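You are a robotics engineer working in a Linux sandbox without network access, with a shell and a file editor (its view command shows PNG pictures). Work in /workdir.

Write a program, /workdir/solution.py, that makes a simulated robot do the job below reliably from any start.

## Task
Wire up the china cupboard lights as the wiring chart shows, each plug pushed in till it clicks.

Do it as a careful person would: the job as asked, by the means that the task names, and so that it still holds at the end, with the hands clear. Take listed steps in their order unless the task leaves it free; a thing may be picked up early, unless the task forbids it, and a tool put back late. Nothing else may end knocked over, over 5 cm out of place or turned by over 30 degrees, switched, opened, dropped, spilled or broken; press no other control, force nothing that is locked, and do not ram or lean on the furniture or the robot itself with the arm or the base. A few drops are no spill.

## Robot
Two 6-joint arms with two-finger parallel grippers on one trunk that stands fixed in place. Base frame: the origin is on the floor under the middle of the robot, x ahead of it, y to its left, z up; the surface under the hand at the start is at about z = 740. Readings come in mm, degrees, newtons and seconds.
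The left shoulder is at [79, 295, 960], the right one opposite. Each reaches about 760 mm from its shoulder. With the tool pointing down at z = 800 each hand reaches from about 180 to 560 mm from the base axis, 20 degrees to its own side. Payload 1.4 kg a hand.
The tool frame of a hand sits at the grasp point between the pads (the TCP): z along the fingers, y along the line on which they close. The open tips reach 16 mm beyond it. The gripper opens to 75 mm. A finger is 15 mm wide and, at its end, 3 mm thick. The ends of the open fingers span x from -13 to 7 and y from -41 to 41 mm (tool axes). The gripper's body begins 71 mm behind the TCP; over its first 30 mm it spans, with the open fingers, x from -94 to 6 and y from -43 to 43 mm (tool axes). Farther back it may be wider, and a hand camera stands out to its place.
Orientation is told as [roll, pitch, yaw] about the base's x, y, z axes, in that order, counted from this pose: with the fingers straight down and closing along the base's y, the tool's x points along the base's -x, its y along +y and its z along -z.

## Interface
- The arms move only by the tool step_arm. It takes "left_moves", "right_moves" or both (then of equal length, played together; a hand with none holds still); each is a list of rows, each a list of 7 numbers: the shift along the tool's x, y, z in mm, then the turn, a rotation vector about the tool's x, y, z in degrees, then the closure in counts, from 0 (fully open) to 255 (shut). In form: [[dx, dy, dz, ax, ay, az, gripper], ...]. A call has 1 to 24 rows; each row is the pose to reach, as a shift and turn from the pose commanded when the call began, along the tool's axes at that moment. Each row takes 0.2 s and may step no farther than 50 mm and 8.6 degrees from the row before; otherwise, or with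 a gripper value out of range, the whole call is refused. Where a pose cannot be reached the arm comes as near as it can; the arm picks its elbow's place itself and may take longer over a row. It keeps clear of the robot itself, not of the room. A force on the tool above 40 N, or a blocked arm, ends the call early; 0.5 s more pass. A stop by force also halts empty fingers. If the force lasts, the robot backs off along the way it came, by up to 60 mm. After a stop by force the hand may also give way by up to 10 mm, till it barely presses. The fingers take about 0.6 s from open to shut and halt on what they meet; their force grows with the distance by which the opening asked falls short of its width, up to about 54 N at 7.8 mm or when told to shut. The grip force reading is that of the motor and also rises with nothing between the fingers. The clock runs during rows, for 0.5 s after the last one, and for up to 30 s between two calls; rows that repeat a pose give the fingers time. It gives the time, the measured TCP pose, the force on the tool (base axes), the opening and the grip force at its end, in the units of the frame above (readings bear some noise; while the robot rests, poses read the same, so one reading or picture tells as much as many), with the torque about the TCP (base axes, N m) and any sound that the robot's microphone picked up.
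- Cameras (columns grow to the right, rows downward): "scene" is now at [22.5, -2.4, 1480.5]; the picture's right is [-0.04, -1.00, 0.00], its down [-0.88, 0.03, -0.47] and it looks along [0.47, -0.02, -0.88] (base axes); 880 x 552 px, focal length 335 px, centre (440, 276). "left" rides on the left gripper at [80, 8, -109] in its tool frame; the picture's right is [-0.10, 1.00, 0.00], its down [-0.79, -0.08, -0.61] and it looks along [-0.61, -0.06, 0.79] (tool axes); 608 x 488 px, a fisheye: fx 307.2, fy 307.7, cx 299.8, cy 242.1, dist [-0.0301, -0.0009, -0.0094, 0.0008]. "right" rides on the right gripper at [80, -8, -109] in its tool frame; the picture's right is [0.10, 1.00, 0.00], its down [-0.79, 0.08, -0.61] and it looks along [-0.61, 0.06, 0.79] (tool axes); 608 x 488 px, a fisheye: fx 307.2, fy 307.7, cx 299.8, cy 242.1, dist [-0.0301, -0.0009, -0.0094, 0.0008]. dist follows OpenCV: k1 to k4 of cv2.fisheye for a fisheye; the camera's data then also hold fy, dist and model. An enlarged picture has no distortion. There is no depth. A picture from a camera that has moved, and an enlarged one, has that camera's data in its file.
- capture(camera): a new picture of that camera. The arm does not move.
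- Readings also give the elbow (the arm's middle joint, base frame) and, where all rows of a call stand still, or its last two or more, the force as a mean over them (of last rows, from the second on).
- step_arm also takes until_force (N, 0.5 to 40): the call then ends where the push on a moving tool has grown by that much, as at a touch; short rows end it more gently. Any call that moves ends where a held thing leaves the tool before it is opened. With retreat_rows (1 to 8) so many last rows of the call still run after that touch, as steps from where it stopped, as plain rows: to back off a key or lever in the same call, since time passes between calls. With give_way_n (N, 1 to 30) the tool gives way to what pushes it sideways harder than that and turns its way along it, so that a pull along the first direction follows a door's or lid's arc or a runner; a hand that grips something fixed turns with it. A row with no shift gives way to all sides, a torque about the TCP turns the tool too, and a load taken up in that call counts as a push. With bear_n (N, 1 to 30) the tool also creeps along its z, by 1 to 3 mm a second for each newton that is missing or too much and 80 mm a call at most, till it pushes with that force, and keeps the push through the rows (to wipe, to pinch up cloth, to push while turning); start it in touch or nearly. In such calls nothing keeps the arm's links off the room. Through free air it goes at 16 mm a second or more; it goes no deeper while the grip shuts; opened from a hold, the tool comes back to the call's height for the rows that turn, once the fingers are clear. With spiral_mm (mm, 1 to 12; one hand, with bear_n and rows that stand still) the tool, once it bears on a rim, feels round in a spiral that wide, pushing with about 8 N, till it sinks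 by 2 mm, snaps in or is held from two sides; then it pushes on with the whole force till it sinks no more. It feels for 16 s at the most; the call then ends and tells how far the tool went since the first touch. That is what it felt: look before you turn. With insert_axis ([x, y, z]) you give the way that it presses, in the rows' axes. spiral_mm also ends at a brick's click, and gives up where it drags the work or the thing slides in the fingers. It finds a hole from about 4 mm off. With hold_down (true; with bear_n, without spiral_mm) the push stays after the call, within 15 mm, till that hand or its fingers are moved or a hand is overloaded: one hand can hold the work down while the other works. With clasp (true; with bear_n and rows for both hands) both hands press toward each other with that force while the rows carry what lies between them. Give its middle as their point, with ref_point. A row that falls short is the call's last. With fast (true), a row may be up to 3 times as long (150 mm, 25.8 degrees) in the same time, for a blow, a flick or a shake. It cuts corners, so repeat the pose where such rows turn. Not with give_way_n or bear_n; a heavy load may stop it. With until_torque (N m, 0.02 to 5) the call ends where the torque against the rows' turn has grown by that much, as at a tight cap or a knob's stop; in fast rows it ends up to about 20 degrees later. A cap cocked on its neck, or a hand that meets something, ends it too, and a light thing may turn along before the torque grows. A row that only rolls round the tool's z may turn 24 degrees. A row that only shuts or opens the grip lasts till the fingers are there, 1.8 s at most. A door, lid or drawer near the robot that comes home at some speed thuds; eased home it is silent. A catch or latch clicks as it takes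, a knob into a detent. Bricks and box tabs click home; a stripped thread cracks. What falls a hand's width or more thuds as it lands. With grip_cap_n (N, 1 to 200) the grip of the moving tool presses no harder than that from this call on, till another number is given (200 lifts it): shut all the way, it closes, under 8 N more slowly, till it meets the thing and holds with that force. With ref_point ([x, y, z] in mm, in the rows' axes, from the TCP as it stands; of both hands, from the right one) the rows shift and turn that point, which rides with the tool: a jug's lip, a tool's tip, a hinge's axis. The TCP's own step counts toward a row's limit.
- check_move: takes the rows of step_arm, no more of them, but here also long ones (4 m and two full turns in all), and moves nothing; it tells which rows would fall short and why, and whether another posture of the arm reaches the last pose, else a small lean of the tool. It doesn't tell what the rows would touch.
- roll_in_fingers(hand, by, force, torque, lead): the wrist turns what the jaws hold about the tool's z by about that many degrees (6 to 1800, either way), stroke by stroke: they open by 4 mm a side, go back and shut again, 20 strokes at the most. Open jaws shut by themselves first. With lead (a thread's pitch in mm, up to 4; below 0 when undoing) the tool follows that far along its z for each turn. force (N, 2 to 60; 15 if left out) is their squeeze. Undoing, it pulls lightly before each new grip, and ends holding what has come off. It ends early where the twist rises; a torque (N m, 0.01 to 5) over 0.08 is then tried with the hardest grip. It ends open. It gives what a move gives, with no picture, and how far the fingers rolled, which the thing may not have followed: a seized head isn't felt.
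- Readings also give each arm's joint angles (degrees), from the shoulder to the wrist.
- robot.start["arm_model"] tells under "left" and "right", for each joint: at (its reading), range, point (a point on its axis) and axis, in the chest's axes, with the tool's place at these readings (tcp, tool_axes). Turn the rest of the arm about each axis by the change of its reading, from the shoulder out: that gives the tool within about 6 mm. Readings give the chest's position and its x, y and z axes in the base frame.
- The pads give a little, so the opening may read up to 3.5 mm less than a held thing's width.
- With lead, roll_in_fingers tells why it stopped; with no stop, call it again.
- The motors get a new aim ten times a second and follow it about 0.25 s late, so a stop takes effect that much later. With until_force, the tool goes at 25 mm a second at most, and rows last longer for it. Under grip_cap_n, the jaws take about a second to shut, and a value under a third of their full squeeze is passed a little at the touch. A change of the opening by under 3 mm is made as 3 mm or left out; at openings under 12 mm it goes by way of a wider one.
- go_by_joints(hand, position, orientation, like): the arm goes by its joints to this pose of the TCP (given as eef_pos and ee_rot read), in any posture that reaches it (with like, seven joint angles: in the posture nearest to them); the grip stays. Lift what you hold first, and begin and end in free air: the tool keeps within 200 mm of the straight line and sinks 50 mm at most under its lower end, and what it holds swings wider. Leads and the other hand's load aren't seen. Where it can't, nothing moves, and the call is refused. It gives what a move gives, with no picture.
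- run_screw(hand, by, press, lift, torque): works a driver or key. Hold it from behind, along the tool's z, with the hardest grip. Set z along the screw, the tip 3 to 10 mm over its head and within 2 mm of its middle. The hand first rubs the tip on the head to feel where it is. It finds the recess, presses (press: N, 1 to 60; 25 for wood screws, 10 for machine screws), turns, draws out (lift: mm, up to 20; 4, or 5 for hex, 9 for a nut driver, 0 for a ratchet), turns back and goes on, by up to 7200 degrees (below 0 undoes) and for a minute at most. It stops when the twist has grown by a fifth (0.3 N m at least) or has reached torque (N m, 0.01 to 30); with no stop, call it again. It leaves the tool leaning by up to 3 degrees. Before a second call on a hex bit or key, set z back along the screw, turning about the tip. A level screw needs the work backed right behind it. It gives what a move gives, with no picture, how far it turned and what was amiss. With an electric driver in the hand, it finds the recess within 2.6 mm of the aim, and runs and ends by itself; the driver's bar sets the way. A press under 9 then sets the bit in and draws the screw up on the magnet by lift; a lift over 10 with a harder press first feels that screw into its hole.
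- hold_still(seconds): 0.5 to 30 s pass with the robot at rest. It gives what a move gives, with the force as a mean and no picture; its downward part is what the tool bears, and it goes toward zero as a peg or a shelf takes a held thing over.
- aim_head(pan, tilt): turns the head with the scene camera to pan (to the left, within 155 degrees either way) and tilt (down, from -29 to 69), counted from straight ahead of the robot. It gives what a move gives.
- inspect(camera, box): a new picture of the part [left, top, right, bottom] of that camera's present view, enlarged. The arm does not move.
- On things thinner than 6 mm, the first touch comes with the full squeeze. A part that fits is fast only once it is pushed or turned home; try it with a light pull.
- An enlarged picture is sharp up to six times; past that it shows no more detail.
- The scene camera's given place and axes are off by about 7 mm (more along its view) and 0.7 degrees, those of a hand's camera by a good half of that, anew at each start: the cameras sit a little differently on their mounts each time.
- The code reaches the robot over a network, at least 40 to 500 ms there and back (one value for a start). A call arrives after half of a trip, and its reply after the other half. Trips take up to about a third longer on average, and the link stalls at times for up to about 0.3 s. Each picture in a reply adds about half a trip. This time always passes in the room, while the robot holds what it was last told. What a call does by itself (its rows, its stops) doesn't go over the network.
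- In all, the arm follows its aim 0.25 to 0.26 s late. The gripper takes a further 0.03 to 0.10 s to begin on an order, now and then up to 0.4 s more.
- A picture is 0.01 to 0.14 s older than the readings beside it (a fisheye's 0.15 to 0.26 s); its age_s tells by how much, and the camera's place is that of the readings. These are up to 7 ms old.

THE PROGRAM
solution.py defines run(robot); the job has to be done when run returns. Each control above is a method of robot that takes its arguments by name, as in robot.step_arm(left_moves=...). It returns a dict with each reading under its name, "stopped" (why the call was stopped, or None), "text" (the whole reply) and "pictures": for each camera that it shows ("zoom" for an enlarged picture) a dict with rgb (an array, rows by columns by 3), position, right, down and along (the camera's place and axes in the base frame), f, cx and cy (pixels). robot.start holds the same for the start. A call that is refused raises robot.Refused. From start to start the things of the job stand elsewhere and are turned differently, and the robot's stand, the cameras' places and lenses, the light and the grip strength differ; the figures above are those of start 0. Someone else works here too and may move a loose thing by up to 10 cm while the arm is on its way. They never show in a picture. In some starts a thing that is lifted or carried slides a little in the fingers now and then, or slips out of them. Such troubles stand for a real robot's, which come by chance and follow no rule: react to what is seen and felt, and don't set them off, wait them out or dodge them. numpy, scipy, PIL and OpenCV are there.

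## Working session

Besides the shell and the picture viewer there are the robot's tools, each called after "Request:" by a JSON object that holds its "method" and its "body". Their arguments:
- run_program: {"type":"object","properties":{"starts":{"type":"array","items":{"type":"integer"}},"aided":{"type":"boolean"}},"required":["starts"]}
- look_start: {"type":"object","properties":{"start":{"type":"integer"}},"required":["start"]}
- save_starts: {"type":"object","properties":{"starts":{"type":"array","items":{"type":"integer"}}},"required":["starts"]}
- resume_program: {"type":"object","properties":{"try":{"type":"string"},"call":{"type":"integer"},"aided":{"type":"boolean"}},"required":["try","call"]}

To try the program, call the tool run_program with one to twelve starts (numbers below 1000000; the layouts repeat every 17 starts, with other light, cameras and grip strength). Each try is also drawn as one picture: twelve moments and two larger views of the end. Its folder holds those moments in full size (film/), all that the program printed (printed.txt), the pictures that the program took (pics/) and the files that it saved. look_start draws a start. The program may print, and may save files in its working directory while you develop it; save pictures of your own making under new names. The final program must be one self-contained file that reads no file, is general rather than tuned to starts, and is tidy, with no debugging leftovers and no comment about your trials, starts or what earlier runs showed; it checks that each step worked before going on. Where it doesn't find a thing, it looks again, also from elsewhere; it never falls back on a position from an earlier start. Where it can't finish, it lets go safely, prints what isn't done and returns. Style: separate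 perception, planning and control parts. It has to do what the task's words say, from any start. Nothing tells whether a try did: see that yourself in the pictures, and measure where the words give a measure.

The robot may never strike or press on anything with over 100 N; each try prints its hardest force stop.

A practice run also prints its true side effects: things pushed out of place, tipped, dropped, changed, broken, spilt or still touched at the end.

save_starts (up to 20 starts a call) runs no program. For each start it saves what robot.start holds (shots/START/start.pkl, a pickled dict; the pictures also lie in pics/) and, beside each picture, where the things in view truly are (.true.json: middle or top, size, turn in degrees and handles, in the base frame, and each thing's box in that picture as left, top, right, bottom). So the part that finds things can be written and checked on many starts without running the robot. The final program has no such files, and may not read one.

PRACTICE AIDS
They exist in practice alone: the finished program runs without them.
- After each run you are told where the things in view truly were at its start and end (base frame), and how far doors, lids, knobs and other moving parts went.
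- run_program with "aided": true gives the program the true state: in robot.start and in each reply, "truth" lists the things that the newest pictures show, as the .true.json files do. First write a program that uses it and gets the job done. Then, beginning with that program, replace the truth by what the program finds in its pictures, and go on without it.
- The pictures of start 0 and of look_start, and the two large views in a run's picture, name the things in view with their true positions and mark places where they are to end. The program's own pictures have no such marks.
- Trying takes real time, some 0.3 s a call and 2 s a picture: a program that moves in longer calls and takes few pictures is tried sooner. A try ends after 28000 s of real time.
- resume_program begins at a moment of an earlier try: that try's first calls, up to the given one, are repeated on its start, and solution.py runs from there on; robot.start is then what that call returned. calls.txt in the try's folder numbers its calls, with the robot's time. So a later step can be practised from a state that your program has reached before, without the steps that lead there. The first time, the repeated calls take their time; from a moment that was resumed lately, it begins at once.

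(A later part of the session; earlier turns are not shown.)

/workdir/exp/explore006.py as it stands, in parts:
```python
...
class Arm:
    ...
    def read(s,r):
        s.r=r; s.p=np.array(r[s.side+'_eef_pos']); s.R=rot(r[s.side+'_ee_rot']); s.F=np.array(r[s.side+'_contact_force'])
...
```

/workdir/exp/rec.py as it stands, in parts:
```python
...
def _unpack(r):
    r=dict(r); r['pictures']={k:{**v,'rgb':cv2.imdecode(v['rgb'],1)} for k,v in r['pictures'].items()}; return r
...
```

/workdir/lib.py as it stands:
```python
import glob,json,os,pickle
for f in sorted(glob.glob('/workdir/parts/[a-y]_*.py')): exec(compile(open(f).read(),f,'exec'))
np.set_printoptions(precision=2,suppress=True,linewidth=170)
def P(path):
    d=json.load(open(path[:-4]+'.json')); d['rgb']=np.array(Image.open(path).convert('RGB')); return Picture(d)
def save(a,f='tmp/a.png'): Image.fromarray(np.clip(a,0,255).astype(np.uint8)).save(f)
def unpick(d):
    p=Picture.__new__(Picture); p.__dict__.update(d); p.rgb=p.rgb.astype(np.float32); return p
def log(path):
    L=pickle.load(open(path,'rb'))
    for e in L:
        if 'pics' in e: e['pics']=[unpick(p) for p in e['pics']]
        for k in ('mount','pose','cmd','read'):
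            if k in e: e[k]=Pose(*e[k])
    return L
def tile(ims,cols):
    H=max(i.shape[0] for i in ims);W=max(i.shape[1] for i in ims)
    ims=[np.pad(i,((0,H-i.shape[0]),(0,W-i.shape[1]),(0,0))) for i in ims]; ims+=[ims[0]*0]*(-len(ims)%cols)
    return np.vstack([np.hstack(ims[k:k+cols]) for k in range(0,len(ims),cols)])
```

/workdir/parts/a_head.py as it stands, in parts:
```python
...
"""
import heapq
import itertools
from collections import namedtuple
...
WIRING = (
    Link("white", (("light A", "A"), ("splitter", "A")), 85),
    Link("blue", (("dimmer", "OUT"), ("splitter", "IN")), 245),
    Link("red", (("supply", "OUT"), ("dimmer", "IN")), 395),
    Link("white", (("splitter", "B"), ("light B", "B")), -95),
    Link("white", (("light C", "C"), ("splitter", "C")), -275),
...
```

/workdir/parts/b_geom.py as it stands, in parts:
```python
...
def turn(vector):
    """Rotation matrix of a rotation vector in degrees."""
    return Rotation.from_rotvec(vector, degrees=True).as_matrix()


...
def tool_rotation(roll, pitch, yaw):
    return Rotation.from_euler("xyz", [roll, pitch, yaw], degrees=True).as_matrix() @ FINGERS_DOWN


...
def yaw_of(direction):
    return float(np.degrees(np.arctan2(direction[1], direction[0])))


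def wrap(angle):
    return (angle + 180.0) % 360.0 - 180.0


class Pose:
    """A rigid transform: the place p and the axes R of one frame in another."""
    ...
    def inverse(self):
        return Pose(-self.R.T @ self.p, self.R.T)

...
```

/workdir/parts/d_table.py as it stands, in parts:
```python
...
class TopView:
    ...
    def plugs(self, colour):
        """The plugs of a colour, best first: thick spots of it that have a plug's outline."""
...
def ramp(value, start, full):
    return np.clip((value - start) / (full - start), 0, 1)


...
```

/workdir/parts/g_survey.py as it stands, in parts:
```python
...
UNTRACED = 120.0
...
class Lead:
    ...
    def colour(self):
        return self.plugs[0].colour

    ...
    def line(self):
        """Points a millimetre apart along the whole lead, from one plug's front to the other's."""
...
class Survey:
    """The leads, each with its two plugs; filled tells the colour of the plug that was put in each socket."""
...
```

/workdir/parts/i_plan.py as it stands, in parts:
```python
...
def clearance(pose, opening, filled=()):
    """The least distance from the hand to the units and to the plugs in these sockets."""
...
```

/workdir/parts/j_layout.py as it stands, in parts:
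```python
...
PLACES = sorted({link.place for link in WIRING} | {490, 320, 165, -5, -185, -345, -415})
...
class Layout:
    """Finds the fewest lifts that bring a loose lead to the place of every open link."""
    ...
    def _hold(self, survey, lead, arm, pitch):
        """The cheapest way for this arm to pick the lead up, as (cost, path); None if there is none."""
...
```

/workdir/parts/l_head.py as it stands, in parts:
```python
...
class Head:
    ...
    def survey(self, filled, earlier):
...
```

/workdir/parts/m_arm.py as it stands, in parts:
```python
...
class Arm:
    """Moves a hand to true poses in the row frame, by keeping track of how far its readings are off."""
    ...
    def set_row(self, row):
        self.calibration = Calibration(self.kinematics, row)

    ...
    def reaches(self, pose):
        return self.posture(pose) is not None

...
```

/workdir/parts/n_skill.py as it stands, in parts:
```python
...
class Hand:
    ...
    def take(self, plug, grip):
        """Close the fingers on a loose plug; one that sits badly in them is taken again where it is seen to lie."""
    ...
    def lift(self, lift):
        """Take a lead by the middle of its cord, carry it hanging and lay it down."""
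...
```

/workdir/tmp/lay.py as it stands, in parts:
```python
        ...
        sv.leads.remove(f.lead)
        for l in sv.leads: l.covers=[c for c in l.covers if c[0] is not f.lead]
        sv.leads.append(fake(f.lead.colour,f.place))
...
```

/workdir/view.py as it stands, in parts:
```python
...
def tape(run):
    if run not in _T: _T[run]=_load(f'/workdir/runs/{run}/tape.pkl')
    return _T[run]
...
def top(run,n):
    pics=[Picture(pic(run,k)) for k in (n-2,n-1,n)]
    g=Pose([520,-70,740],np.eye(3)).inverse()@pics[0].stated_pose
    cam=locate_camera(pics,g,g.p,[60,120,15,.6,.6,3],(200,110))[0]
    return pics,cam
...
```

Request:
{"method": "run_program", "body": {"starts": [6,8,12,15]}}

```text
start 6: the program ran to its end; ended at 8 s after 7 calls; force stops 0; side effects: none; picture: runs/021_start6/film.png
truly, at the start (base frame, mm): red lead middle [333.0, 167.0, 744.0]; red plug middle [421.0, 159.0, 746.0], turned -112.0 degrees; red plug middle [398.0, 113.0, 746.0], turned -112.0 degrees; blue lead middle [337.0, -184.0, 744.0]; blue plug middle [420.0, -210.0, 746.0], turned -123.0 degrees; blue plug middle [394.0, -251.0, 746.0], turned -126.0 degrees; white lead middle [343.0, 263.0, 743.0]; white plug middle [413.0, 314.0, 746.0], turned -72.0 degrees; white plug middle [429.0, 267.0, 746.0], turned -71.0 degrees; white lead middle [336.0, -128.0, 743.0]; white plug middle [411.0, -78.0, 746.0], turned -73.0 degrees; white plug middle [419.0, -127.0, 747.0], turned -72.0 degrees; white lead middle [355.0, -471.0, 742.0]; white plug middle [432.0, -432.0, 746.0], turned -80.0 degrees; white plug middle [441.0, -481.0, 746.0], turned -80.0 degrees
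truly, at the end (base frame, mm): red lead middle [333.0, 167.0, 744.0]; red plug middle [421.0, 159.0, 746.0], turned -112.0 degrees; red plug middle [398.0, 113.0, 746.0], turned -112.0 degrees; blue lead middle [337.0, -184.0, 744.0]; blue plug middle [420.0, -210.0, 746.0], turned -123.0 degrees; blue plug middle [394.0, -251.0, 746.0], turned -126.0 degrees; white lead middle [343.0, 263.0, 743.0]; white plug middle [413.0, 314.0, 746.0], turned -72.0 degrees; white plug middle [429.0, 267.0, 746.0], turned -71.0 degrees; white lead middle [336.0, -128.0, 743.0]; white plug middle [411.0, -78.0, 746.0], turned -73.0 degrees; white plug middle [419.0, -127.0, 747.0], turned -72.0 degrees; white lead middle [355.0, -471.0, 742.0]; white plug middle [432.0, -432.0, 746.0], turned -80.0 degrees; white plug middle [441.0, -481.0, 746.0], turned -80.0 degrees
END 0 0

start 8: the program ran to its end; ended at 8 s after 7 calls; force stops 0; side effects: none; picture: runs/021_start8/film.png
truly, at the start (base frame, mm): red lead middle [239.0, 87.0, 742.0]; red plug middle [319.0, 119.0, 746.0], turned -85.0 degrees; red plug middle [324.0, 70.0, 746.0], turned -85.0 degrees; blue lead middle [314.0, -246.0, 745.0]; blue plug middle [401.0, -232.0, 746.0], turned -97.0 degrees; blue plug middle [393.0, -283.0, 747.0], turned -101.0 degrees; white lead middle [342.0, 187.0, 742.0]; white plug middle [405.0, 246.0, 746.0], turned -64.0 degrees; white plug middle [427.0, 201.0, 746.0], turned -64.0 degrees; white lead middle [336.0, -122.0, 743.0]; white plug middle [424.0, -112.0, 746.0], turned -102.0 degrees; white plug middle [412.0, -169.0, 746.0], turned -105.0 degrees; white lead middle [322.0, -356.0, 742.0]; white plug middle [407.0, -341.0, 746.0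], turned -97.0 degrees; white plug middle [401.0, -391.0, 746.0], turned -97.0 degrees
truly, at the end (base frame, mm): red lead middle [239.0, 87.0, 742.0]; red plug middle [319.0, 119.0, 746.0], turned -85.0 degrees; red plug middle [324.0, 70.0, 746.0], turned -85.0 degrees; blue lead middle [314.0, -246.0, 745.0]; blue plug middle [401.0, -232.0, 746.0], turned -97.0 degrees; blue plug middle [393.0, -283.0, 747.0], turned -101.0 degrees; white lead middle [342.0, 187.0, 742.0]; white plug middle [405.0, 246.0, 746.0], turned -64.0 degrees; white plug middle [427.0, 201.0, 746.0], turned -64.0 degrees; white lead middle [336.0, -122.0, 743.0]; white plug middle [424.0, -112.0, 746.0], turned -102.0 degrees; white plug middle [412.0, -169.0, 746.0], turned -105.0 degrees; white lead middle [322.0, -356.0, 742.0]; white plug middle [407.0, -341.0, 746.0], turned -97.0 degrees; white plug middle [401.0, -391.0, 746.0], turned -97.0 degrees
END 0 0

start 12: the program ran to its end; ended at 243 s after 133 calls; force stops 0; side effects: none; picture: runs/021_start12/film.png
truly, at the start (base frame, mm): red lead middle [407.0, 206.0, 745.0]; red plug middle [488.0, 176.0, 746.0], turned -129.0 degrees; red plug middle [456.0, 138.0, 746.0], turned -129.0 degrees; blue lead middle [404.0, -241.0, 744.0]; blue plug middle [493.0, -242.0, 747.0], turned -111.0 degrees; blue plug middle [469.0, -287.0, 746.0], turned -103.0 degrees; white lead middle [355.0, 344.0, 742.0]; white plug middle [438.0, 319.0, 746.0], turned -124.0 degrees; white plug middle [410.0, 278.0, 746.0], turned -124.0 degrees; white lead middle [398.0, -163.0, 744.0]; white plug middle [444.0, -106.0, 746.0], turned -62.0 degrees; white plug middle [492.0, -131.0, 746.0], turned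 -57.0 degrees; white lead middle [345.0, -325.0, 743.0]; white plug middle [433.0, -347.0, 746.0], turned -120.0 degrees; white plug middle [400.0, -390.0, 746.0], turned -122.0 degrees
truly, at the end (base frame, mm): red lead middle [367.0, 309.0, 743.0]; red plug middle [443.0, 332.0, 747.0], turned -90.0 degrees; red plug middle [453.0, 295.0, 747.0], turned -90.0 degrees; blue lead middle [366.0, 148.0, 744.0]; blue plug middle [448.0, 173.0, 747.0], turned -81.0 degrees; blue plug middle [458.0, 95.0, 747.0], turned -118.0 degrees; white lead middle [367.0, -4.0, 744.0]; white plug middle [449.0, -19.0, 747.0], turned 90.0 degrees; white plug middle [450.0, 11.0, 747.0], turned 89.0 degrees; white lead middle [401.0, -113.0, 749.0]; white plug middle [435.0, -92.0, 747.0], turned 96.0 degrees; white plug middle [428.0, -207.0, 747.0], turned 12.0 degrees; white lead middle [475.0, -187.0, 749.0]; white plug middle [367.0, -147.0, 747.0], turned -95.0 degrees; white plug middle [425.0, -298.0, 747.0], turned -34.0 degrees
END 6 1

start 15: the program ran to its end; ended at 314 s after 174 calls; force stops 0; side effects: none; picture: runs/021_start15/film.png
truly, at the start (base frame, mm): red lead middle [297.0, 4.0, 742.0]; red plug middle [383.0, -1.0, 746.0], turned -110.0 degrees; red plug middle [366.0, -48.0, 746.0], turned -110.0 degrees; blue lead middle [338.0, -329.0, 744.0]; blue plug middle [441.0, -345.0, 746.0], turned -110.0 degrees; blue plug middle [388.0, -378.0, 746.0], turned -110.0 degrees; white lead middle [331.0, 232.0, 742.0]; white plug middle [416.0, 248.0, 746.0], turned -96.0 degrees; white plug middle [410.0, 198.0, 746.0], turned -96.0 degrees; white lead middle [336.0, -230.0, 742.0]; white plug middle [406.0, -179.0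, 746.0], turned -71.0 degrees; white plug middle [422.0, -226.0, 746.0], turned -71.0 degrees; white lead middle [349.0, -559.0, 742.0]; white plug middle [431.0, -530.0, 746.0], turned -87.0 degrees; white plug middle [433.0, -580.0, 746.0], turned -87.0 degrees
truly, at the end (base frame, mm): red lead middle [313.0, 200.0, 743.0]; red plug middle [386.0, 192.0, 747.0], turned -110.0 degrees; red plug middle [398.0, 169.0, 747.0], turned -99.0 degrees; blue lead middle [314.0, 59.0, 742.0]; blue plug middle [398.0, 100.0, 747.0], turned -74.0 degrees; blue plug middle [393.0, 53.0, 747.0], turned -78.0 degrees; white lead middle [307.0, -96.0, 742.0]; white plug middle [389.0, -54.0, 747.0], turned -75.0 degrees; white plug middle [393.0, -109.0, 747.0], turned -84.0 degrees; white lead middle [312.0, -287.0, 744.0]; white plug middle [391.0, -319.0, 747.0], turned 85.0 degrees; white plug middle [396.0, -268.0, 747.0], turned 86.0 degrees; white lead middle [324.0, -459.0, 742.0]; white plug middle [403.0, -431.0, 747.0], turned -87.0 degrees; white plug middle [411.0, -482.0, 747.0], turned -91.0 degrees
END 8 1
```

```bash
cd /workdir; cat runs/021_start12/log.txt runs/021_start15/log.txt | cut -c1-230; cat runs/021_start6/log.txt runs/021_start8/log.txt | cut -c1-230
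```

```text
7 SURVEY w6[-95,409,-34 -123,367,-32] r7[-77,227,-40 -45,266,-40] w8[-89,-16,28 -41,-41,32]c b9[-65,-197,-14 -40,-152,-22]cc w8[-133,-300,-32 -100,-257,-30]c
7 LIFT left white425>85 pitch 0 flip 1 [-212.9  451.7   16. ]
13 left mount [  80.1    7.3 -108.8] [  81.3    4.3 -110.3] [  81.3    4.3 -110.3] 3
17   cord [0. 1. 0.] [ 2.  -0.7  1.8  3.1]
22   felt [ 1.4 -0.1 -2.3] [0.1 0.1 4.7]
27   widths [1.5, 1.4, 1.4, 1.4]
34 SURVEY r6[-76,227,-38 -45,265,-38] w7[-79,54,-4 -94,74,-14] w9[-89,-16,28 -41,-41,32]c b9[-65,-197,-14 -41,-152,-20]cc w8[-101,-257,-30 -133,-300,-32]c
34 LIFT left red288>395 pitch 0 flip 0 [-158.4  317.1   16. ]
37   cord [0. 1. 0.] [-0.4  1.   0.5  2.4]
42   felt [ 1.7 -0.2 -2.2] [-0.8  1.1  3.8]
46   widths [1.9, 1.9, 1.9, 1.9]
53 SURVEY r6[-95,396,12 -92,423,0] w7[-79,54,-4 -94,74,-14] w8[-89,-16,28 -41,-41,32]c b9[-65,-197,-14 -40,-152,-22]cc w9[-101,-257,-30 -133,-300,-32]c
53 LIFT left red399>395 pitch 0 flip 0 [-212.   391.7   16. ]
56   cord [1. 3. 0.] [-2.1 -3.9 -1.   1.9]
61   felt [ 1.3  0.3 -2.2] [-1.2 -1.4  5.9]
65   widths [1.9, 1.9, 1.9, 1.9]
72 SURVEY r6[-90,422,2 -80,384,0] w7[-79,54,-4 -94,74,-14] w9[-89,-16,28 -41,-41,32]c b9[-65,-197,-14 -41,-152,-20]cc w9[-133,-300,-32 -100,-257,-30]c
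72 LIFT left white74>85 pitch 0 flip 0 [-210.1   79.7   16. ]
75   cord [1. 1. 0.] [-3.9 -1.9  0.6  2.2]
80   felt [-0.3 -0.4 -2. ] [-1.1  1.   3.9]
84   widths [1.7, 1.7, 1.7, 1.7]
91 SURVEY r6[-90,422,2 -80,384,0] w7[-83,100,0 -84,70,0] w10[-89,-16,28 -41,-41,32]c b9[-65,-197,-14 -41,-152,-20]cc w8[-101,-257,-30 -133,-300,-32]c
91 LIFT right blue-154>245 pitch -30 flip 0 [-166.2 -143.8   17.1]
97 right mount [  79.7   -8.  -110. ] [  84.5   -6.1 -117.1] [  84.6   -6.1 -117.2] 3
101   cord [ 1. -2.  0.] [-1.8  4.5 -0.5  1.3]
106   felt [-0.7  0.7 -0.2] [-2.3 -2.2  8.7]
107 SETBACK the fingers are 0.0 mm apart, which is not one cord
114 SURVEY r6[-90,422,2 -80,384,0] w6[-83,100,0 -84,70,0] w9[-89,-16,28 -41,-41,32]c b9[-63,-197,-12 -40,-152,-20]cc w8[-133,-300,-32 -100,-258,-30]c
114 LIFT right blue-154>245 pitch -29 flip 0 [-164.2 -142.7   17.1]
117   cord [ 1. -3.  0.] [-0.5 -0.6 -0.1  1.5]
122   felt [ 0.4 -0.1  0. ] [-2.3 -0.6  7.5]
126   widths [0.7, 0.7, 0.7, 0.5]
133 SURVEY r6[-90,422,2 -80,384,0] b5[-86,263,8 -75,185,-28] w6[-83,100,0 -84,70,0] w7[-104,-118,-78 -97,-2,6] w5[-108,-207,-124 -165,-57,176]
133 END 6 1
7 SURVEY w6[-67,437,-6 -72,388,-6] r6[-118,141,-20 -99,188,-20] w10[-77,10,18 -61,-36,18]cc b6[-95,-188,-20 -42,-155,-20] w6[-49,-390,2 -52,-340,4]
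7 LIFT right white-366>-275 pitch 0 flip 0 [-173.1 -367.8   16. ]
13 right mount [  75.3   -7.8 -104.3] [  88.8   -8.2 -118.2] [  88.8   -8.2 -118.2] 3
17   cord [-7. -6.  0.] False
22   felt [ 2.1 -0.5 -0.2] [ 0.7 -0.3  2.8]
26   widths [1.8, 1.8, 1.8, 1.8]
33 SURVEY w6[-67,437,-6 -72,388,-6] r6[-118,141,-20 -99,188,-20] w9[-77,10,18 -60,-36,20]cc b9[-95,-188,-20 -42,-155,-20] w7[-71,-292,-2 -80,-242,4]
33 LIFT right red189>-415 pitch 0 flip 1 [-224.3  206.8   16. ]
36   cord [ 0. -2.  0.] [-2.6 -1.7 -1.8  2.8]
41   felt [ 0.3  0.7 -1.5] [-0.6  0.1  2.9]
46   widths [1.8, 1.8, 1.8, 1.8]
53 SURVEY w6[-67,437,-6 -72,388,-6] w9[-77,10,18 -60,-36,20]cc b9[-95,-188,-20 -42,-155,-20] w9[-71,-292,-2 -80,-242,4]cc r6[-90,-403,16 -80,-377,6]
53 LIFT right blue-143>245 pitch 0 flip 0 [-180.3 -120.8   16. ]
56   cord [ 0. -2.  0.] [-0.7  3.9 -0.3  2.4]
61   felt [ 1.8  1.1 -1. ] [-1.1  1.4  6. ]
65   widths [2.2, 2.2, 2.2, 2.2]
72 SURVEY w6[-67,437,-6 -72,388,-6] b6[-85,290,16 -90,242,12] w6[-77,10,18 -61,-36,18] w10[-71,-292,-2 -80,-241,4]cc r6[-90,-403,16 -80,-377,6]
72 LIFT right white-35>-95 pitch 0 flip 1 [-187.  -52.   16.]
75   cord [1. 0. 0.] [-0.  -2.7 -0.3  1.7]
80   felt [ 1.3 -0.4 -1.3] [-0.1 -2.7  8. ]
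85   widths [2.2, 2.2, 2.2, 2.2]
92 SURVEY w7[-67,437,-6 -72,388,-6] b6[-85,289,16 -90,242,12] w6[-86,-77,-4 -92,-129,-4] w10[-71,-292,-2 -80,-241,4]cc r6[-80,-377,6 -90,-403,16]
92 LIFT left white419>85 pitch -14 flip 0 [-193.7  421.4   17.1]
98 left mount [  79.8    7.5 -108.3] [  80.6    7.4 -109.1] [  80.6    7.4 -109.1] 3
102   cord [1. 3. 0.] [-3.9 -5.5  0.3  1.7]
107   felt [ 0.3 -1.5 -1. ] [-1.  -0.3 10. ]
111   widths [2.2, 2.2, 2.2, 2.2]
118 SURVEY b6[-85,290,16 -90,242,12] w7[-94,136,14 -90,80,6] w6[-86,-77,-4 -92,-129,-4] w10[-80,-241,4 -71,-292,-2]cc r6[-90,-403,16 -80,-377,6]
118 LIFT right red-399>395 pitch -29 flip 1 [-207.6 -400.1   17.1]
121   cord [-1. -3.  0.] False
125   felt [1.8 0.1 1.7] [-0.2  2.3  4.4]
129 SETBACK the fingers are 0.4 mm apart, which is not one cord
136 SURVEY r6[-140,396,-134 -109,402,-102] b6[-85,290,16 -90,242,12] w6[-94,136,14 -90,80,4] w6[-86,-77,-4 -92,-129,-4] w6[-71,-292,-2 -80,-241,4]
136 LIFT left red451>395 pitch -14 flip 0 [-62.  496.8  17.1]
139   cord [-2.  5.  0.] False
144   felt [ 0.9  0.1 -0.2] [-0.7 -0.3  4.9]
148   widths [2.2, 1.8, 1.8, 2.2]
155 SURVEY r6[-81,418,2 -96,402,16] b6[-85,289,16 -90,242,12] w7[-94,136,14 -90,80,6] w6[-86,-77,-4 -92,-129,-4] w6[-71,-292,-2 -80,-241,4]
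155 LIFT left red399>395 pitch 0 flip 0 [-213.9  393.5   16. ]
158   cord [1. 2. 0.] [-1.  -0.7 -1.9  1.8]
163   felt [ 0.1 -0.9 -1.8] [-0.1 -1.   5.9]
167   widths [2.2, 2.2, 2.2, 2.2]
174 SURVEY r6[-97,382,-20 -85,359,-10] b7[-85,289,16 -90,242,12] w6[-94,136,14 -90,80,4] w6[-86,-77,-4 -92,-129,-4] w6[-71,-292,-2 -80,-241,4]
174 END 8 1
7 SURVEY w7[-54,357,20 -69,403,18]c r9[-85,202,-22 -62,248,-22]c w8[-71,11,16 -63,-37,18]c b8[-64,-119,-32 -90,-160,-36]c w6[-42,-391,10 -51,-342,10]
7 END 0 0
7 SURVEY w7[-78,336,26 -56,291,26] r70[-164,209,6 -159,159,6] w8[-71,-78,-16 -58,-22,-12]c b7[-90,-192,-10 -82,-142,-6]c w9[-76,-251,-8 -82,-301,-6]cc
7 END 0 0
```

```bash
cd /workdir && python view.py cols=3 w=600 021_12:s34,s91,s133 021_15:s33,s53,s92,s118,s136,s174 021_8:s7
```

```text
(no output)
```

View /workdir/tmp/a.png

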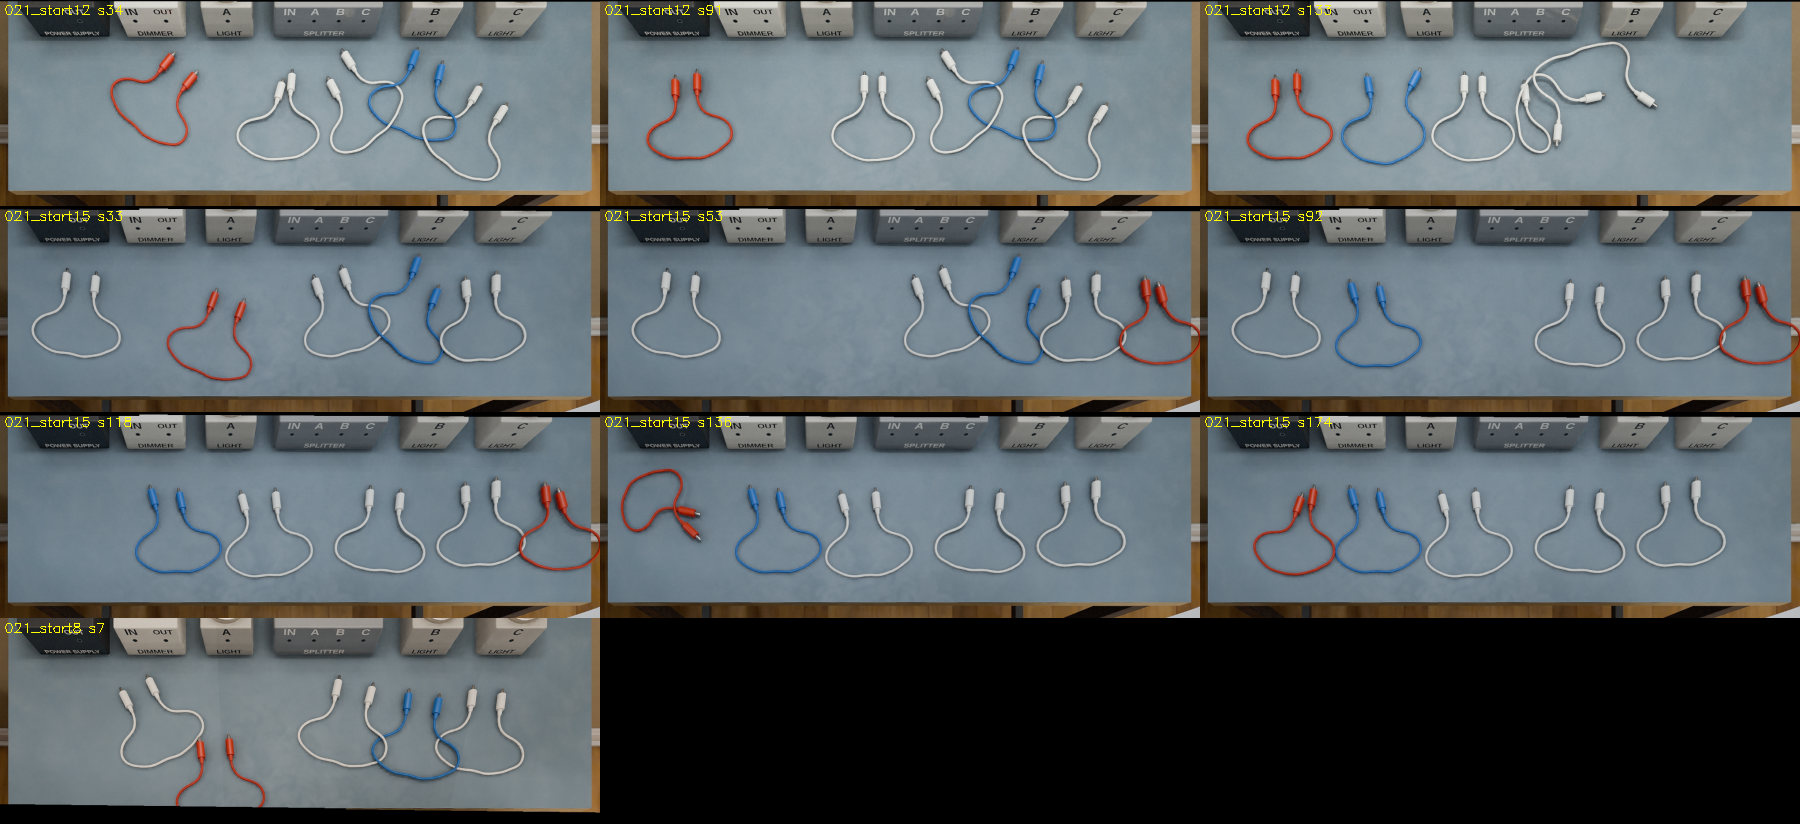

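```bash
cd /workdir && cat > tmp/lay2.py <<'E'
exec(open('view.py').read().split("if __name__")[0])
import time
CORD_PITCHES=(0.0,-15.0,-22.0)
class Rb: pass
for run in ('021_start6','021_start8','021_start12','021_start15','020_start0'):
    pics,cam=top(run,7); sv=Survey(pics,cam,{}); row=pics[0].stated_pose@cam.inverse(); row=Pose([*row.p[:2],740],turn(yaw_of(row.R[:,0])*Z))
    rb=Rb(); rb.start=_unpack(tape(run)[0][2]); arms=[Arm(rb,k) for k in ('left','right')]
    for a in arms: a.set_row(row)
    lay=Layout(arms); print(run,row.p,yaw_of(row.R[:,0]))
    for a,p in lay.ways: print('  ',a.side,p,[y for y in PLACES if lay.yaws[a,p,y]], [(l.colour[0],int(l.line[:,1].mean()),round(h[0],1)) for l in sv.leads for h in [lay._hold(sv,l,a,p)] if h])
E
python tmp/lay2.py
```

```text
021_start6 [485.6 -71.9 740. ] 0.6945782676671599
   left 0.0 [-5, 85, 165, 245, 320, 395, 490] [('r', 251, np.float64(0.0)), ('w', 355, np.float64(0.0)), ('w', -34, np.float64(0.2))]
   left -15.0 [-5, 85, 165, 245, 490] [('r', 251, np.float64(0.0)), ('b', -101, np.float64(1.0)), ('w', 355, np.float64(0.0)), ('w', -34, np.float64(0.2))]
   left -22.0 [-95, -5, 85, 165, 395] [('r', 251, np.float64(0.0)), ('b', -101, np.float64(0.5)), ('w', 355, np.float64(0.0)), ('w', -34, np.float64(0.2))]
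   right 0.0 [-415, -345, -275, -185, -95, -5, 85, 165] [('b', -101, np.float64(0.5)), ('w', -377, np.float64(0.0)), ('w', -34, np.float64(0.2))]
   right -15.0 [-415, -345, -275, -185, -95, -5, 85, 165] [('r', 251, np.float64(0.2)), ('b', -101, np.float64(0.5)), ('w', -377, np.float64(0.0)), ('w', -34, np.float64(0.2))]
   right -22.0 [-415, -345, -95, -5, 85, 165, 245] [('r', 251, np.float64(0.0)), ('b', -101, np.float64(0.5)), ('w', -377, np.float64(0.0)), ('w', -34, np.float64(0.2))]
021_start8 [464.2 -89.4 740. ] 0.6674033272779702
   left 0.0 [-5, 85, 165, 245, 320, 490] [('r', 179, np.float64(0.0)), ('w', 281, np.float64(0.0))]
   left -15.0 [-5, 85, 165, 245] [('r', 179, np.float64(0.0)), ('w', 281, np.float64(0.0)), ('w', -35, np.float64(0.0))]
   left -22.0 [-95, -5, 85, 165] [('r', 179, np.float64(0.4)), ('w', 281, np.float64(0.0)), ('w', -35, np.float64(0.0))]
   right 0.0 [-415, -345, -275, -95, -5, 85, 165] [('r', 179, np.float64(0.0)), ('b', -158, np.float64(0.0)), ('w', -35, np.float64(0.0)), ('w', -266, np.float64(0.0))]
   right -15.0 [-415, -345, -5, 85, 165, 245] [('r', 179, np.float64(0.0)), ('b', -158, np.float64(0.6)), ('w', -35, np.float64(0.0)), ('w', -266, np.float64(0.0))]
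   right -22.0 [-415, -5, 85, 165, 245] [('r', 179, np.float64(0.0)), ('b', -158, np.float64(1.0)), ('w', 281, np.float64(0.0)), ('w', -35, np.float64(0.0)), ('w', -266, np.float64(0.0))]
021_start12 [541.2 -87.4 740. ] 0.27170814685669636
   left 0.0 [85, 165, 245, 320, 395, 490] [('r', 288, np.float64(0.0)), ('w', 425, np.float64(0.0))]
   left -15.0 [-5, 85, 165, 245, 320, 395, 490] [('r', 288, np.float64(0.0)), ('w', 425, np.float64(0.0)), ('w', -65, np.float64(0.6))]
   left -22.0 [-5, 85, 165, 245, 320, 395, 490] [('r', 288, np.float64(0.4)), ('w', 425, np.float64(0.0)), ('w', -65, np.float64(0.0))]
   right 0.0 [-415, -345, -275, -185, -95, -5, 85, 165] [('b', -154, np.float64(0.0)), ('w', -241, np.float64(0.0)), ('w', -65, np.float64(0.0))]
   right -15.0 [-415, -345, -275, -185, -95, -5, 85, 165] [('b', -154, np.float64(0.0)), ('w', -241, np.float64(0.0)), ('w', -65, np.float64(0.0))]
   right -22.0 [-415, -345, -275, -185, -95, -5, 85, 165, 245] [('b', -154, np.float64(0.0)), ('w', -241, np.float64(0.0)), ('w', -65, np.float64(0.4))]
021_start15 [ 485.3 -187.1  740. ] 0.23205975771356208
   left 0.0 [165, 245, 320, 395] [('r', 188, np.float64(0.0)), ('w', 419, np.float64(0.0))]
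   left -15.0 [85, 165, 245, 320, 395] [('r', 188, np.float64(0.0)), ('w', 419, np.float64(0.0))]
   left -22.0 [-5, 85, 165, 245, 320] [('r', 188, np.float64(0.0)), ('w', 419, np.float64(0.0)), ('w', -34, np.float64(1.4))]
   right 0.0 [-415, -345, -275, -185, -95, -5, 85, 165, 245] [('r', 188, np.float64(0.0)), ('b', -143, np.float64(0.0)), ('w', -366, np.float64(0.0)), ('w', -34, np.float64(0.0))]
   right -15.0 [-415, -345, -275, -185, -95, -5, 85, 165, 245, 320] [('r', 188, np.float64(0.0)), ('b', -143, np.float64(0.0)), ('w', -366, np.float64(0.0)), ('w', -34, np.float64(0.0))]
   right -22.0 [-415, -345, -275, -95, 85, 165, 245, 320] [('r', 188, np.float64(0.0)), ('b', -143, np.float64(0.0)), ('w', -366, np.float64(0.0)), ('w', -34, np.float64(0.0))]
020_start0 [492.1   7.4 740. ] -0.3420921699783907
   left 0.0 [-95, -5, 85, 165, 245, 320, 395, 490] [('r', 129, np.float64(0.0)), ('b', -95, np.float64(0.2)), ('w', 323, np.float64(0.0)), ('w', -14, np.float64(0.0))]
   left -15.0 [-95, -5, 85, 165, 245, 320, 395, 490] [('r', 129, np.float64(0.0)), ('b', -95, np.float64(0.2)), ('w', 323, np.float64(0.0)), ('w', -14, np.float64(0.0))]
   left -22.0 [-185, -95, -5, 85, 165, 320, 395, 490] [('r', 129, np.float64(0.0)), ('b', -95, np.float64(0.2)), ('w', 323, np.float64(0.0)), ('w', -14, np.float64(0.0))]
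   right 0.0 [-415, -345, -275, -185, -95, -5, 85] [('b', -95, np.float64(0.2)), ('w', -308, np.float64(0.0)), ('w', -14, np.float64(0.0))]
   right -15.0 [-415, -345, -275, -185, -95, -5, 85] [('r', 129, np.float64(0.0)), ('b', -95, np.float64(0.2)), ('w', -14, np.float64(0.0))]
   right -22.0 [-185, -95, -5, 85, 165] [('r', 129, np.float64(0.0)), ('b', -95, np.float64(0.2)), ('w', -14, np.float64(0.0))]
```

```bash
cd /workdir && cat > parts/j_layout.py <<'E'


# ======================================================================================
# Planning: laying the leads out, each in front of its sockets
# ======================================================================================
# A lead is moved by lifting it at the middle of its cord.  It hangs clear of the others, and when
# it is lowered with a backward sweep it lies in a U with both plugs pointing at the units.

PLACES = sorted({link.place for link in WIRING} | {490, 320, 165, -5, -185, -345, -415})
LOOP_HALF_WIDTH, CORD_OPENING = 70.0, 28.0
HANG_HEIGHT, HANG_LEAN = 230.0, 30.0
RISING_PATH = ((0, 0), (0.2, 45), (0.6, 100), (1, 150), (1, HANG_HEIGHT))  # the share of the way across, and z
LAYING_PATH = ((-125, HANG_HEIGHT), (-125, 150), (-160, 105), (-190, 50), (-200, 15), (-222, 6))  # x and z
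CORD_PITCHES = (0.0, -15.0)

Lift = namedtuple("Lift", "arm lead place rising crossing laying")


def cord_pose(place, pitch, yaw, lean=0.0):
    """The tool's pose with the fingers' lowest corner at this place; aloft it leans forward, to reach farther."""
    R = turn(-(lean + (HANG_LEAN - lean) * place[2] / HANG_HEIGHT) * Y) @ tool_rotation(0, pitch, yaw)
    return Pose(place - R @ [6.5 * (pitch < 0), 0, 16], R)


def laying_path(y, pitch, yaw, lean=0.0):
    return [cord_pose(np.array([x, y, z], float), pitch, yaw, lean) for x, z in LAYING_PATH]


def hanging_point(lead):
    """Where to hold a lifted lead: over a cord that is looped through it, which then drops out between its plugs."""
    outline = lead.line.astype(np.float32)
    for other, _ in lead.covers:
        inside = [point for point in other.line if cv2.pointPolygonTest(outline, point, False) > 0]
        if inside and any(over is lead for over, _ in other.covers):
            return np.r_[inside[len(inside) // 2], 0.0]
    return np.r_[lead.line.mean(axis=0), 0.0]


def rising_path(place, target, pitch, yaw):
    return [cord_pose(place + share * (target - place) + z * Z, pitch, yaw + (np.copysign(90, yaw) - yaw) * z / HANG_HEIGHT)
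            for share, z in RISING_PATH]


def lies_ready(lead, place, slack):
    left, right = sorted(lead.plugs, key=lambda plug: -plug.middle[1])
    misses = [abs((left.middle[1] + right.middle[1]) / 2 - place) / 20, abs(left.middle[1] - right.middle[1] - 55) / 28]
    misses += [max(abs(plug.middle[0] + 100) / 40, abs(plug.yaw) / 20) for plug in lead.plugs]
    return max(misses) < slack


def crowding(place, low, high):
    """The cost of laying a lead at a place beside one that takes up the row from low to high."""
    return max(0.0, min(place + LOOP_HALF_WIDTH - low, high - place + LOOP_HALF_WIDTH) - 5) / 10


class Layout:
    """Finds the fewest lifts that bring a loose lead to the place of every open link."""

    def __init__(self, arms):
        self.lifts, self.failures = [], []
        self.ways = list(itertools.product(arms, CORD_PITCHES))
        self.layings = [[self._layings(arm, pitch, place) for place in PLACES] for arm, pitch in self.ways]
        self.laying_costs = np.array([[1 - pitch / 100 if paths else np.inf for paths in row]
                                      for row, (_, pitch) in zip(self.layings, self.ways)])
        self.retaking_costs = np.array([[0 if any(all(arm.reaches(laying_path(place + k, pitch, yaw + k)[-1]) for k in (-10, 10))
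                                                  for yaw in paths) else np.inf for place, paths in zip(PLACES, row)]
                                        for row, (arm, pitch) in zip(self.layings, self.ways)])

    @staticmethod
    def _layings(arm, pitch, place):
        """The paths by which an arm can lay a lead at a place, for each way round of the hand."""
        paths = {}
        for lean, yaw in itertools.product((0, -20), (90, -90)):
            path = laying_path(place, pitch, yaw, lean)
            if yaw not in paths and all(map(arm.reaches, [path[0], path[2], path[-1]])):
                paths[yaw] = path
        return paths

    def _hold(self, survey, lead, arm, pitch):
        """The cheapest way for an arm to pick a lead up, as (cost, path)."""
        line, target, options = lead.line, hanging_point(lead), []
        others = np.vstack([line[:90], line[-90:]] + [other.line for other in survey.leads if other is not lead])
        for offset in range(-48, 49, 8):
            k = len(line) // 2 + offset
            room = np.linalg.norm(others - line[k], axis=1).min()
            tried = sum(0.4 + (lift.arm is arm) for lift in self.failures if np.linalg.norm(lift.rising[0].p[:2] - line[k]) < 14)
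            cost = (offset / 30) ** 2 + 3 * ramp(-room, -24, -6) + tried
            options += [(cost, k, wrap(yaw_of(line[k + 12] - line[k - 12]) + half)) for half in (0, 180)]
        for cost, k, yaw in sorted(options):
            path = rising_path(np.r_[line[k], 0.0], target, pitch, yaw)
            if all(map(arm.reaches, path[::2])) and clearance(path[0], CORD_OPENING, survey.filled) > 8:
                return cost, path
        return np.inf, None

    def _search(self, survey, leads, links, holds):
        """The first lift of the cheapest plan, as the lead's and the place's index; None if it needs none.

        The table of costs to go has an axis for each lead: its places, and last the lead as it lies now.
        """
        def along(k, values):
            return np.reshape(values, [-1 if j == k else 1 for j in range(len(leads))]).astype(np.float32)

        def span(lead):
            return lead.line[:, 1].min(), lead.line[:, 1].max()

        to_go, now = np.zeros((len(PLACES) + 1,) * len(leads), np.float32), (-1,) * len(leads)
        for link in links:
            slack = 1 + 0.3 * sum(lift.place == link.place for lift in self.lifts)
            there = sum(along(k, [place == link.place for place in PLACES] + [lies_ready(lead, link.place, slack)])
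                        for k, lead in enumerate(leads) if lead.colour == link.colour)
            to_go += 12 * (there == 0)
        unmoved = {lead: along(k, [0] * len(PLACES) + [1]) for k, lead in enumerate(leads)}
        spans = [[(place - LOOP_HALF_WIDTH, place + LOOP_HALF_WIDTH) for place in PLACES] + [span(lead)] for lead in leads]
        steps = {}
        for k, lead in enumerate(leads):
            pinned = unmoved[lead] * sum((1.5 - reach / 160) * unmoved.get(over, 1) for over, reach in lead.covers)
            taking = np.c_[self.retaking_costs, [cost for cost, _ in holds[k]]]
            for p, place in enumerate(PLACES):
                beside = [along(j, [crowding(place, *ends) for ends in spans[j]]) for j in range(len(leads)) if j != k]
                beside += [min(crowding(place, *span(other)), 3) for other in survey.leads if other not in leads]
                steps[k, p] = along(k, (taking + self.laying_costs[:, [p]]).min(axis=0)) + pinned + pinned ** 2, sum(beside)
        stay = to_go[now]
        for _ in range(7):
            for (k, p), (carrying, landing) in steps.items():
                np.minimum(to_go, carrying + (landing + to_go.take([p], axis=k)), out=to_go)
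        totals = {(k, p): (carrying + landing + to_go.take([p], axis=k))[now] for (k, p), (carrying, landing) in steps.items()}
        best = min(totals, key=totals.get, default=None)
        return best if best and totals[best] < stay else None

    def next_lift(self, survey):
        """The next lift to make; None if all lies ready or no lift helps."""
        leads = [lead for lead in survey.leads if not lead.sockets and lead.cord.cost < UNTRACED]
        links = []
        for link in WIRING:
            spare = sum(lead.colour == link.colour for lead in leads) - sum(other.colour == link.colour for other in links)
            if spare and not set(link.sockets) & set(survey.filled):
                links.append(link)
        holds = [[self._hold(survey, lead, *way) for way in self.ways] for lead in leads]
        first = self._search(survey, leads, links, holds)
        if first is None:
            return None
        k, p = first
        way = np.argmin([cost for cost, _ in holds[k]] + self.laying_costs[:, p])
        (arm, pitch), rising, paths = self.ways[way], holds[k][way][1], self.layings[way][p]
        yaw = np.copysign(90, -rising[-1].R[1, 0])
        final = yaw if yaw in paths else -yaw
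        halfway = np.array([LAYING_PATH[0][0], (rising[-1].p[1] + PLACES[p]) / 2, HANG_HEIGHT])
        crossing = [cord_pose(halfway, pitch, (yaw + final) / 2), paths[final][0]]
        self.lifts.append(Lift(arm, leads[k], PLACES[p], rising, crossing, paths[final][1:]))
        return self.lifts[-1]
E
python - <<'E'
s=open('/workdir/parts/a_head.py').read().replace('import heapq\n',''); open('/workdir/parts/a_head.py','w').write(s)
s=open('/workdir/tmp/lay.py').read()
s=s.replace("l.covers if c[0]","l.covers if c[0]")
open('/workdir/tmp/lay.py','w').write(s)
E
python tmp/lay.py
```

```text
[array([-74.7, 219. ,   6.5]), array([-78.3, 270.1,   6.5])] [-206.9  178.8] [-61.9 321.7]
0 [492.   7.] R:w-308>-415(0) R:w-14>-275(0c) L:r129>490(0) L:w323>85(0) L:b-95>245(0) R:w-415>-95(0) L:r490>395(0) t1/5
1 [537.  -1.] R:w-320>-415(0) L:r171>245(0c) R:w69>-275(0) L:w377>85(0) L:r245>395(0) L:b-111>245(-14) R:w-415>-95(0) t1/6
2 [ 543. -149.] R:w-380>-415(0) R:b-192>-275(0) R:w23>-95(0c) L:r154>490(0) L:w356>85(0) R:b-275>245(-14) R:w-415>-275(0) L:r490>395(0) t1/7
3 [ 538. -133.] R:w-286>-275(0) L:w373>85(0) L:r211>395(0) R:b-127>245(-14c) R:w-51>-95(0) t1/4
5 [ 524. -128.] L:r203>245(0) L:w383>85(0) L:r245>395(0) R:b-115>245(-14) R:w-54>-95(0) t1/4
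6 [488. -72.] L:r251>490(0c) R:w-377>-415(0) L:w355>165(0) L:r490>395(0) R:w165>-275(0) R:b-101>165(0c) R:w-33>-95(0) L:b165>245(0) R:w-415>85(0) t2/8
7 [521. -76.] R:w-270>-275(0) L:r140>490(0) L:w363>85(0) L:b-90>245(-14) R:w-68>-95(0) L:r490>395(0) t1/5
8 [466. -90.] L:r177>490(0) R:b-158>-415(0c) R:w-35>-95(0) L:w281>85(0) L:r490>395(0) R:b-415>245(-14) t1/7
9 [522. -87.] L:w384>490(0) L:r182>320(0) L:w490>165(0) L:r320>395(0) R:w165>-415(0) L:b-19>245(-14) R:w21>-95(0) R:w-415>85(0) t1/6
10 [555. -86.] L:r199>320(0) R:w-281>-415(0) R:w77>-275(0) R:b-93>165(-14) L:w458>-5(-14) L:r320>395(0) L:b165>245(0) R:w-4>-95(0) R:w-415>85(0) t1/7
11 [ 538. -135.] R:w-318>-415(0) R:w96>-275(0) R:b-30>-95(0) L:w387>85(0) L:r220>395(0) R:b-94>245(-14) R:w-415>-95(0) t1/5
12 [543. -87.] R:w-65>-415(0c) L:w425>-5(-14) R:w-241>-275(0c) L:r288>395(0) R:b-154>165(-14) R:w-4>-95(0) L:b165>245(0) R:w-415>85(0) t1/8
4 [528. -88.] R:w-282>-415(0) L:w374>490(0) L:r213>320(0) R:w112>-275(0) R:b-144>165(0) L:w490>-5(-14) L:r320>395(0) L:b165>245(0) R:w-4>-95(0) R:w-415>85(0) t1/8
15 [ 485. -187.] L:r189>245(0) R:w-365>-275(0) R:b-143>-415(0) R:w-35>-95(0) L:w418>85(-14) L:r245>395(0) R:b-415>245(0) t1/5
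```

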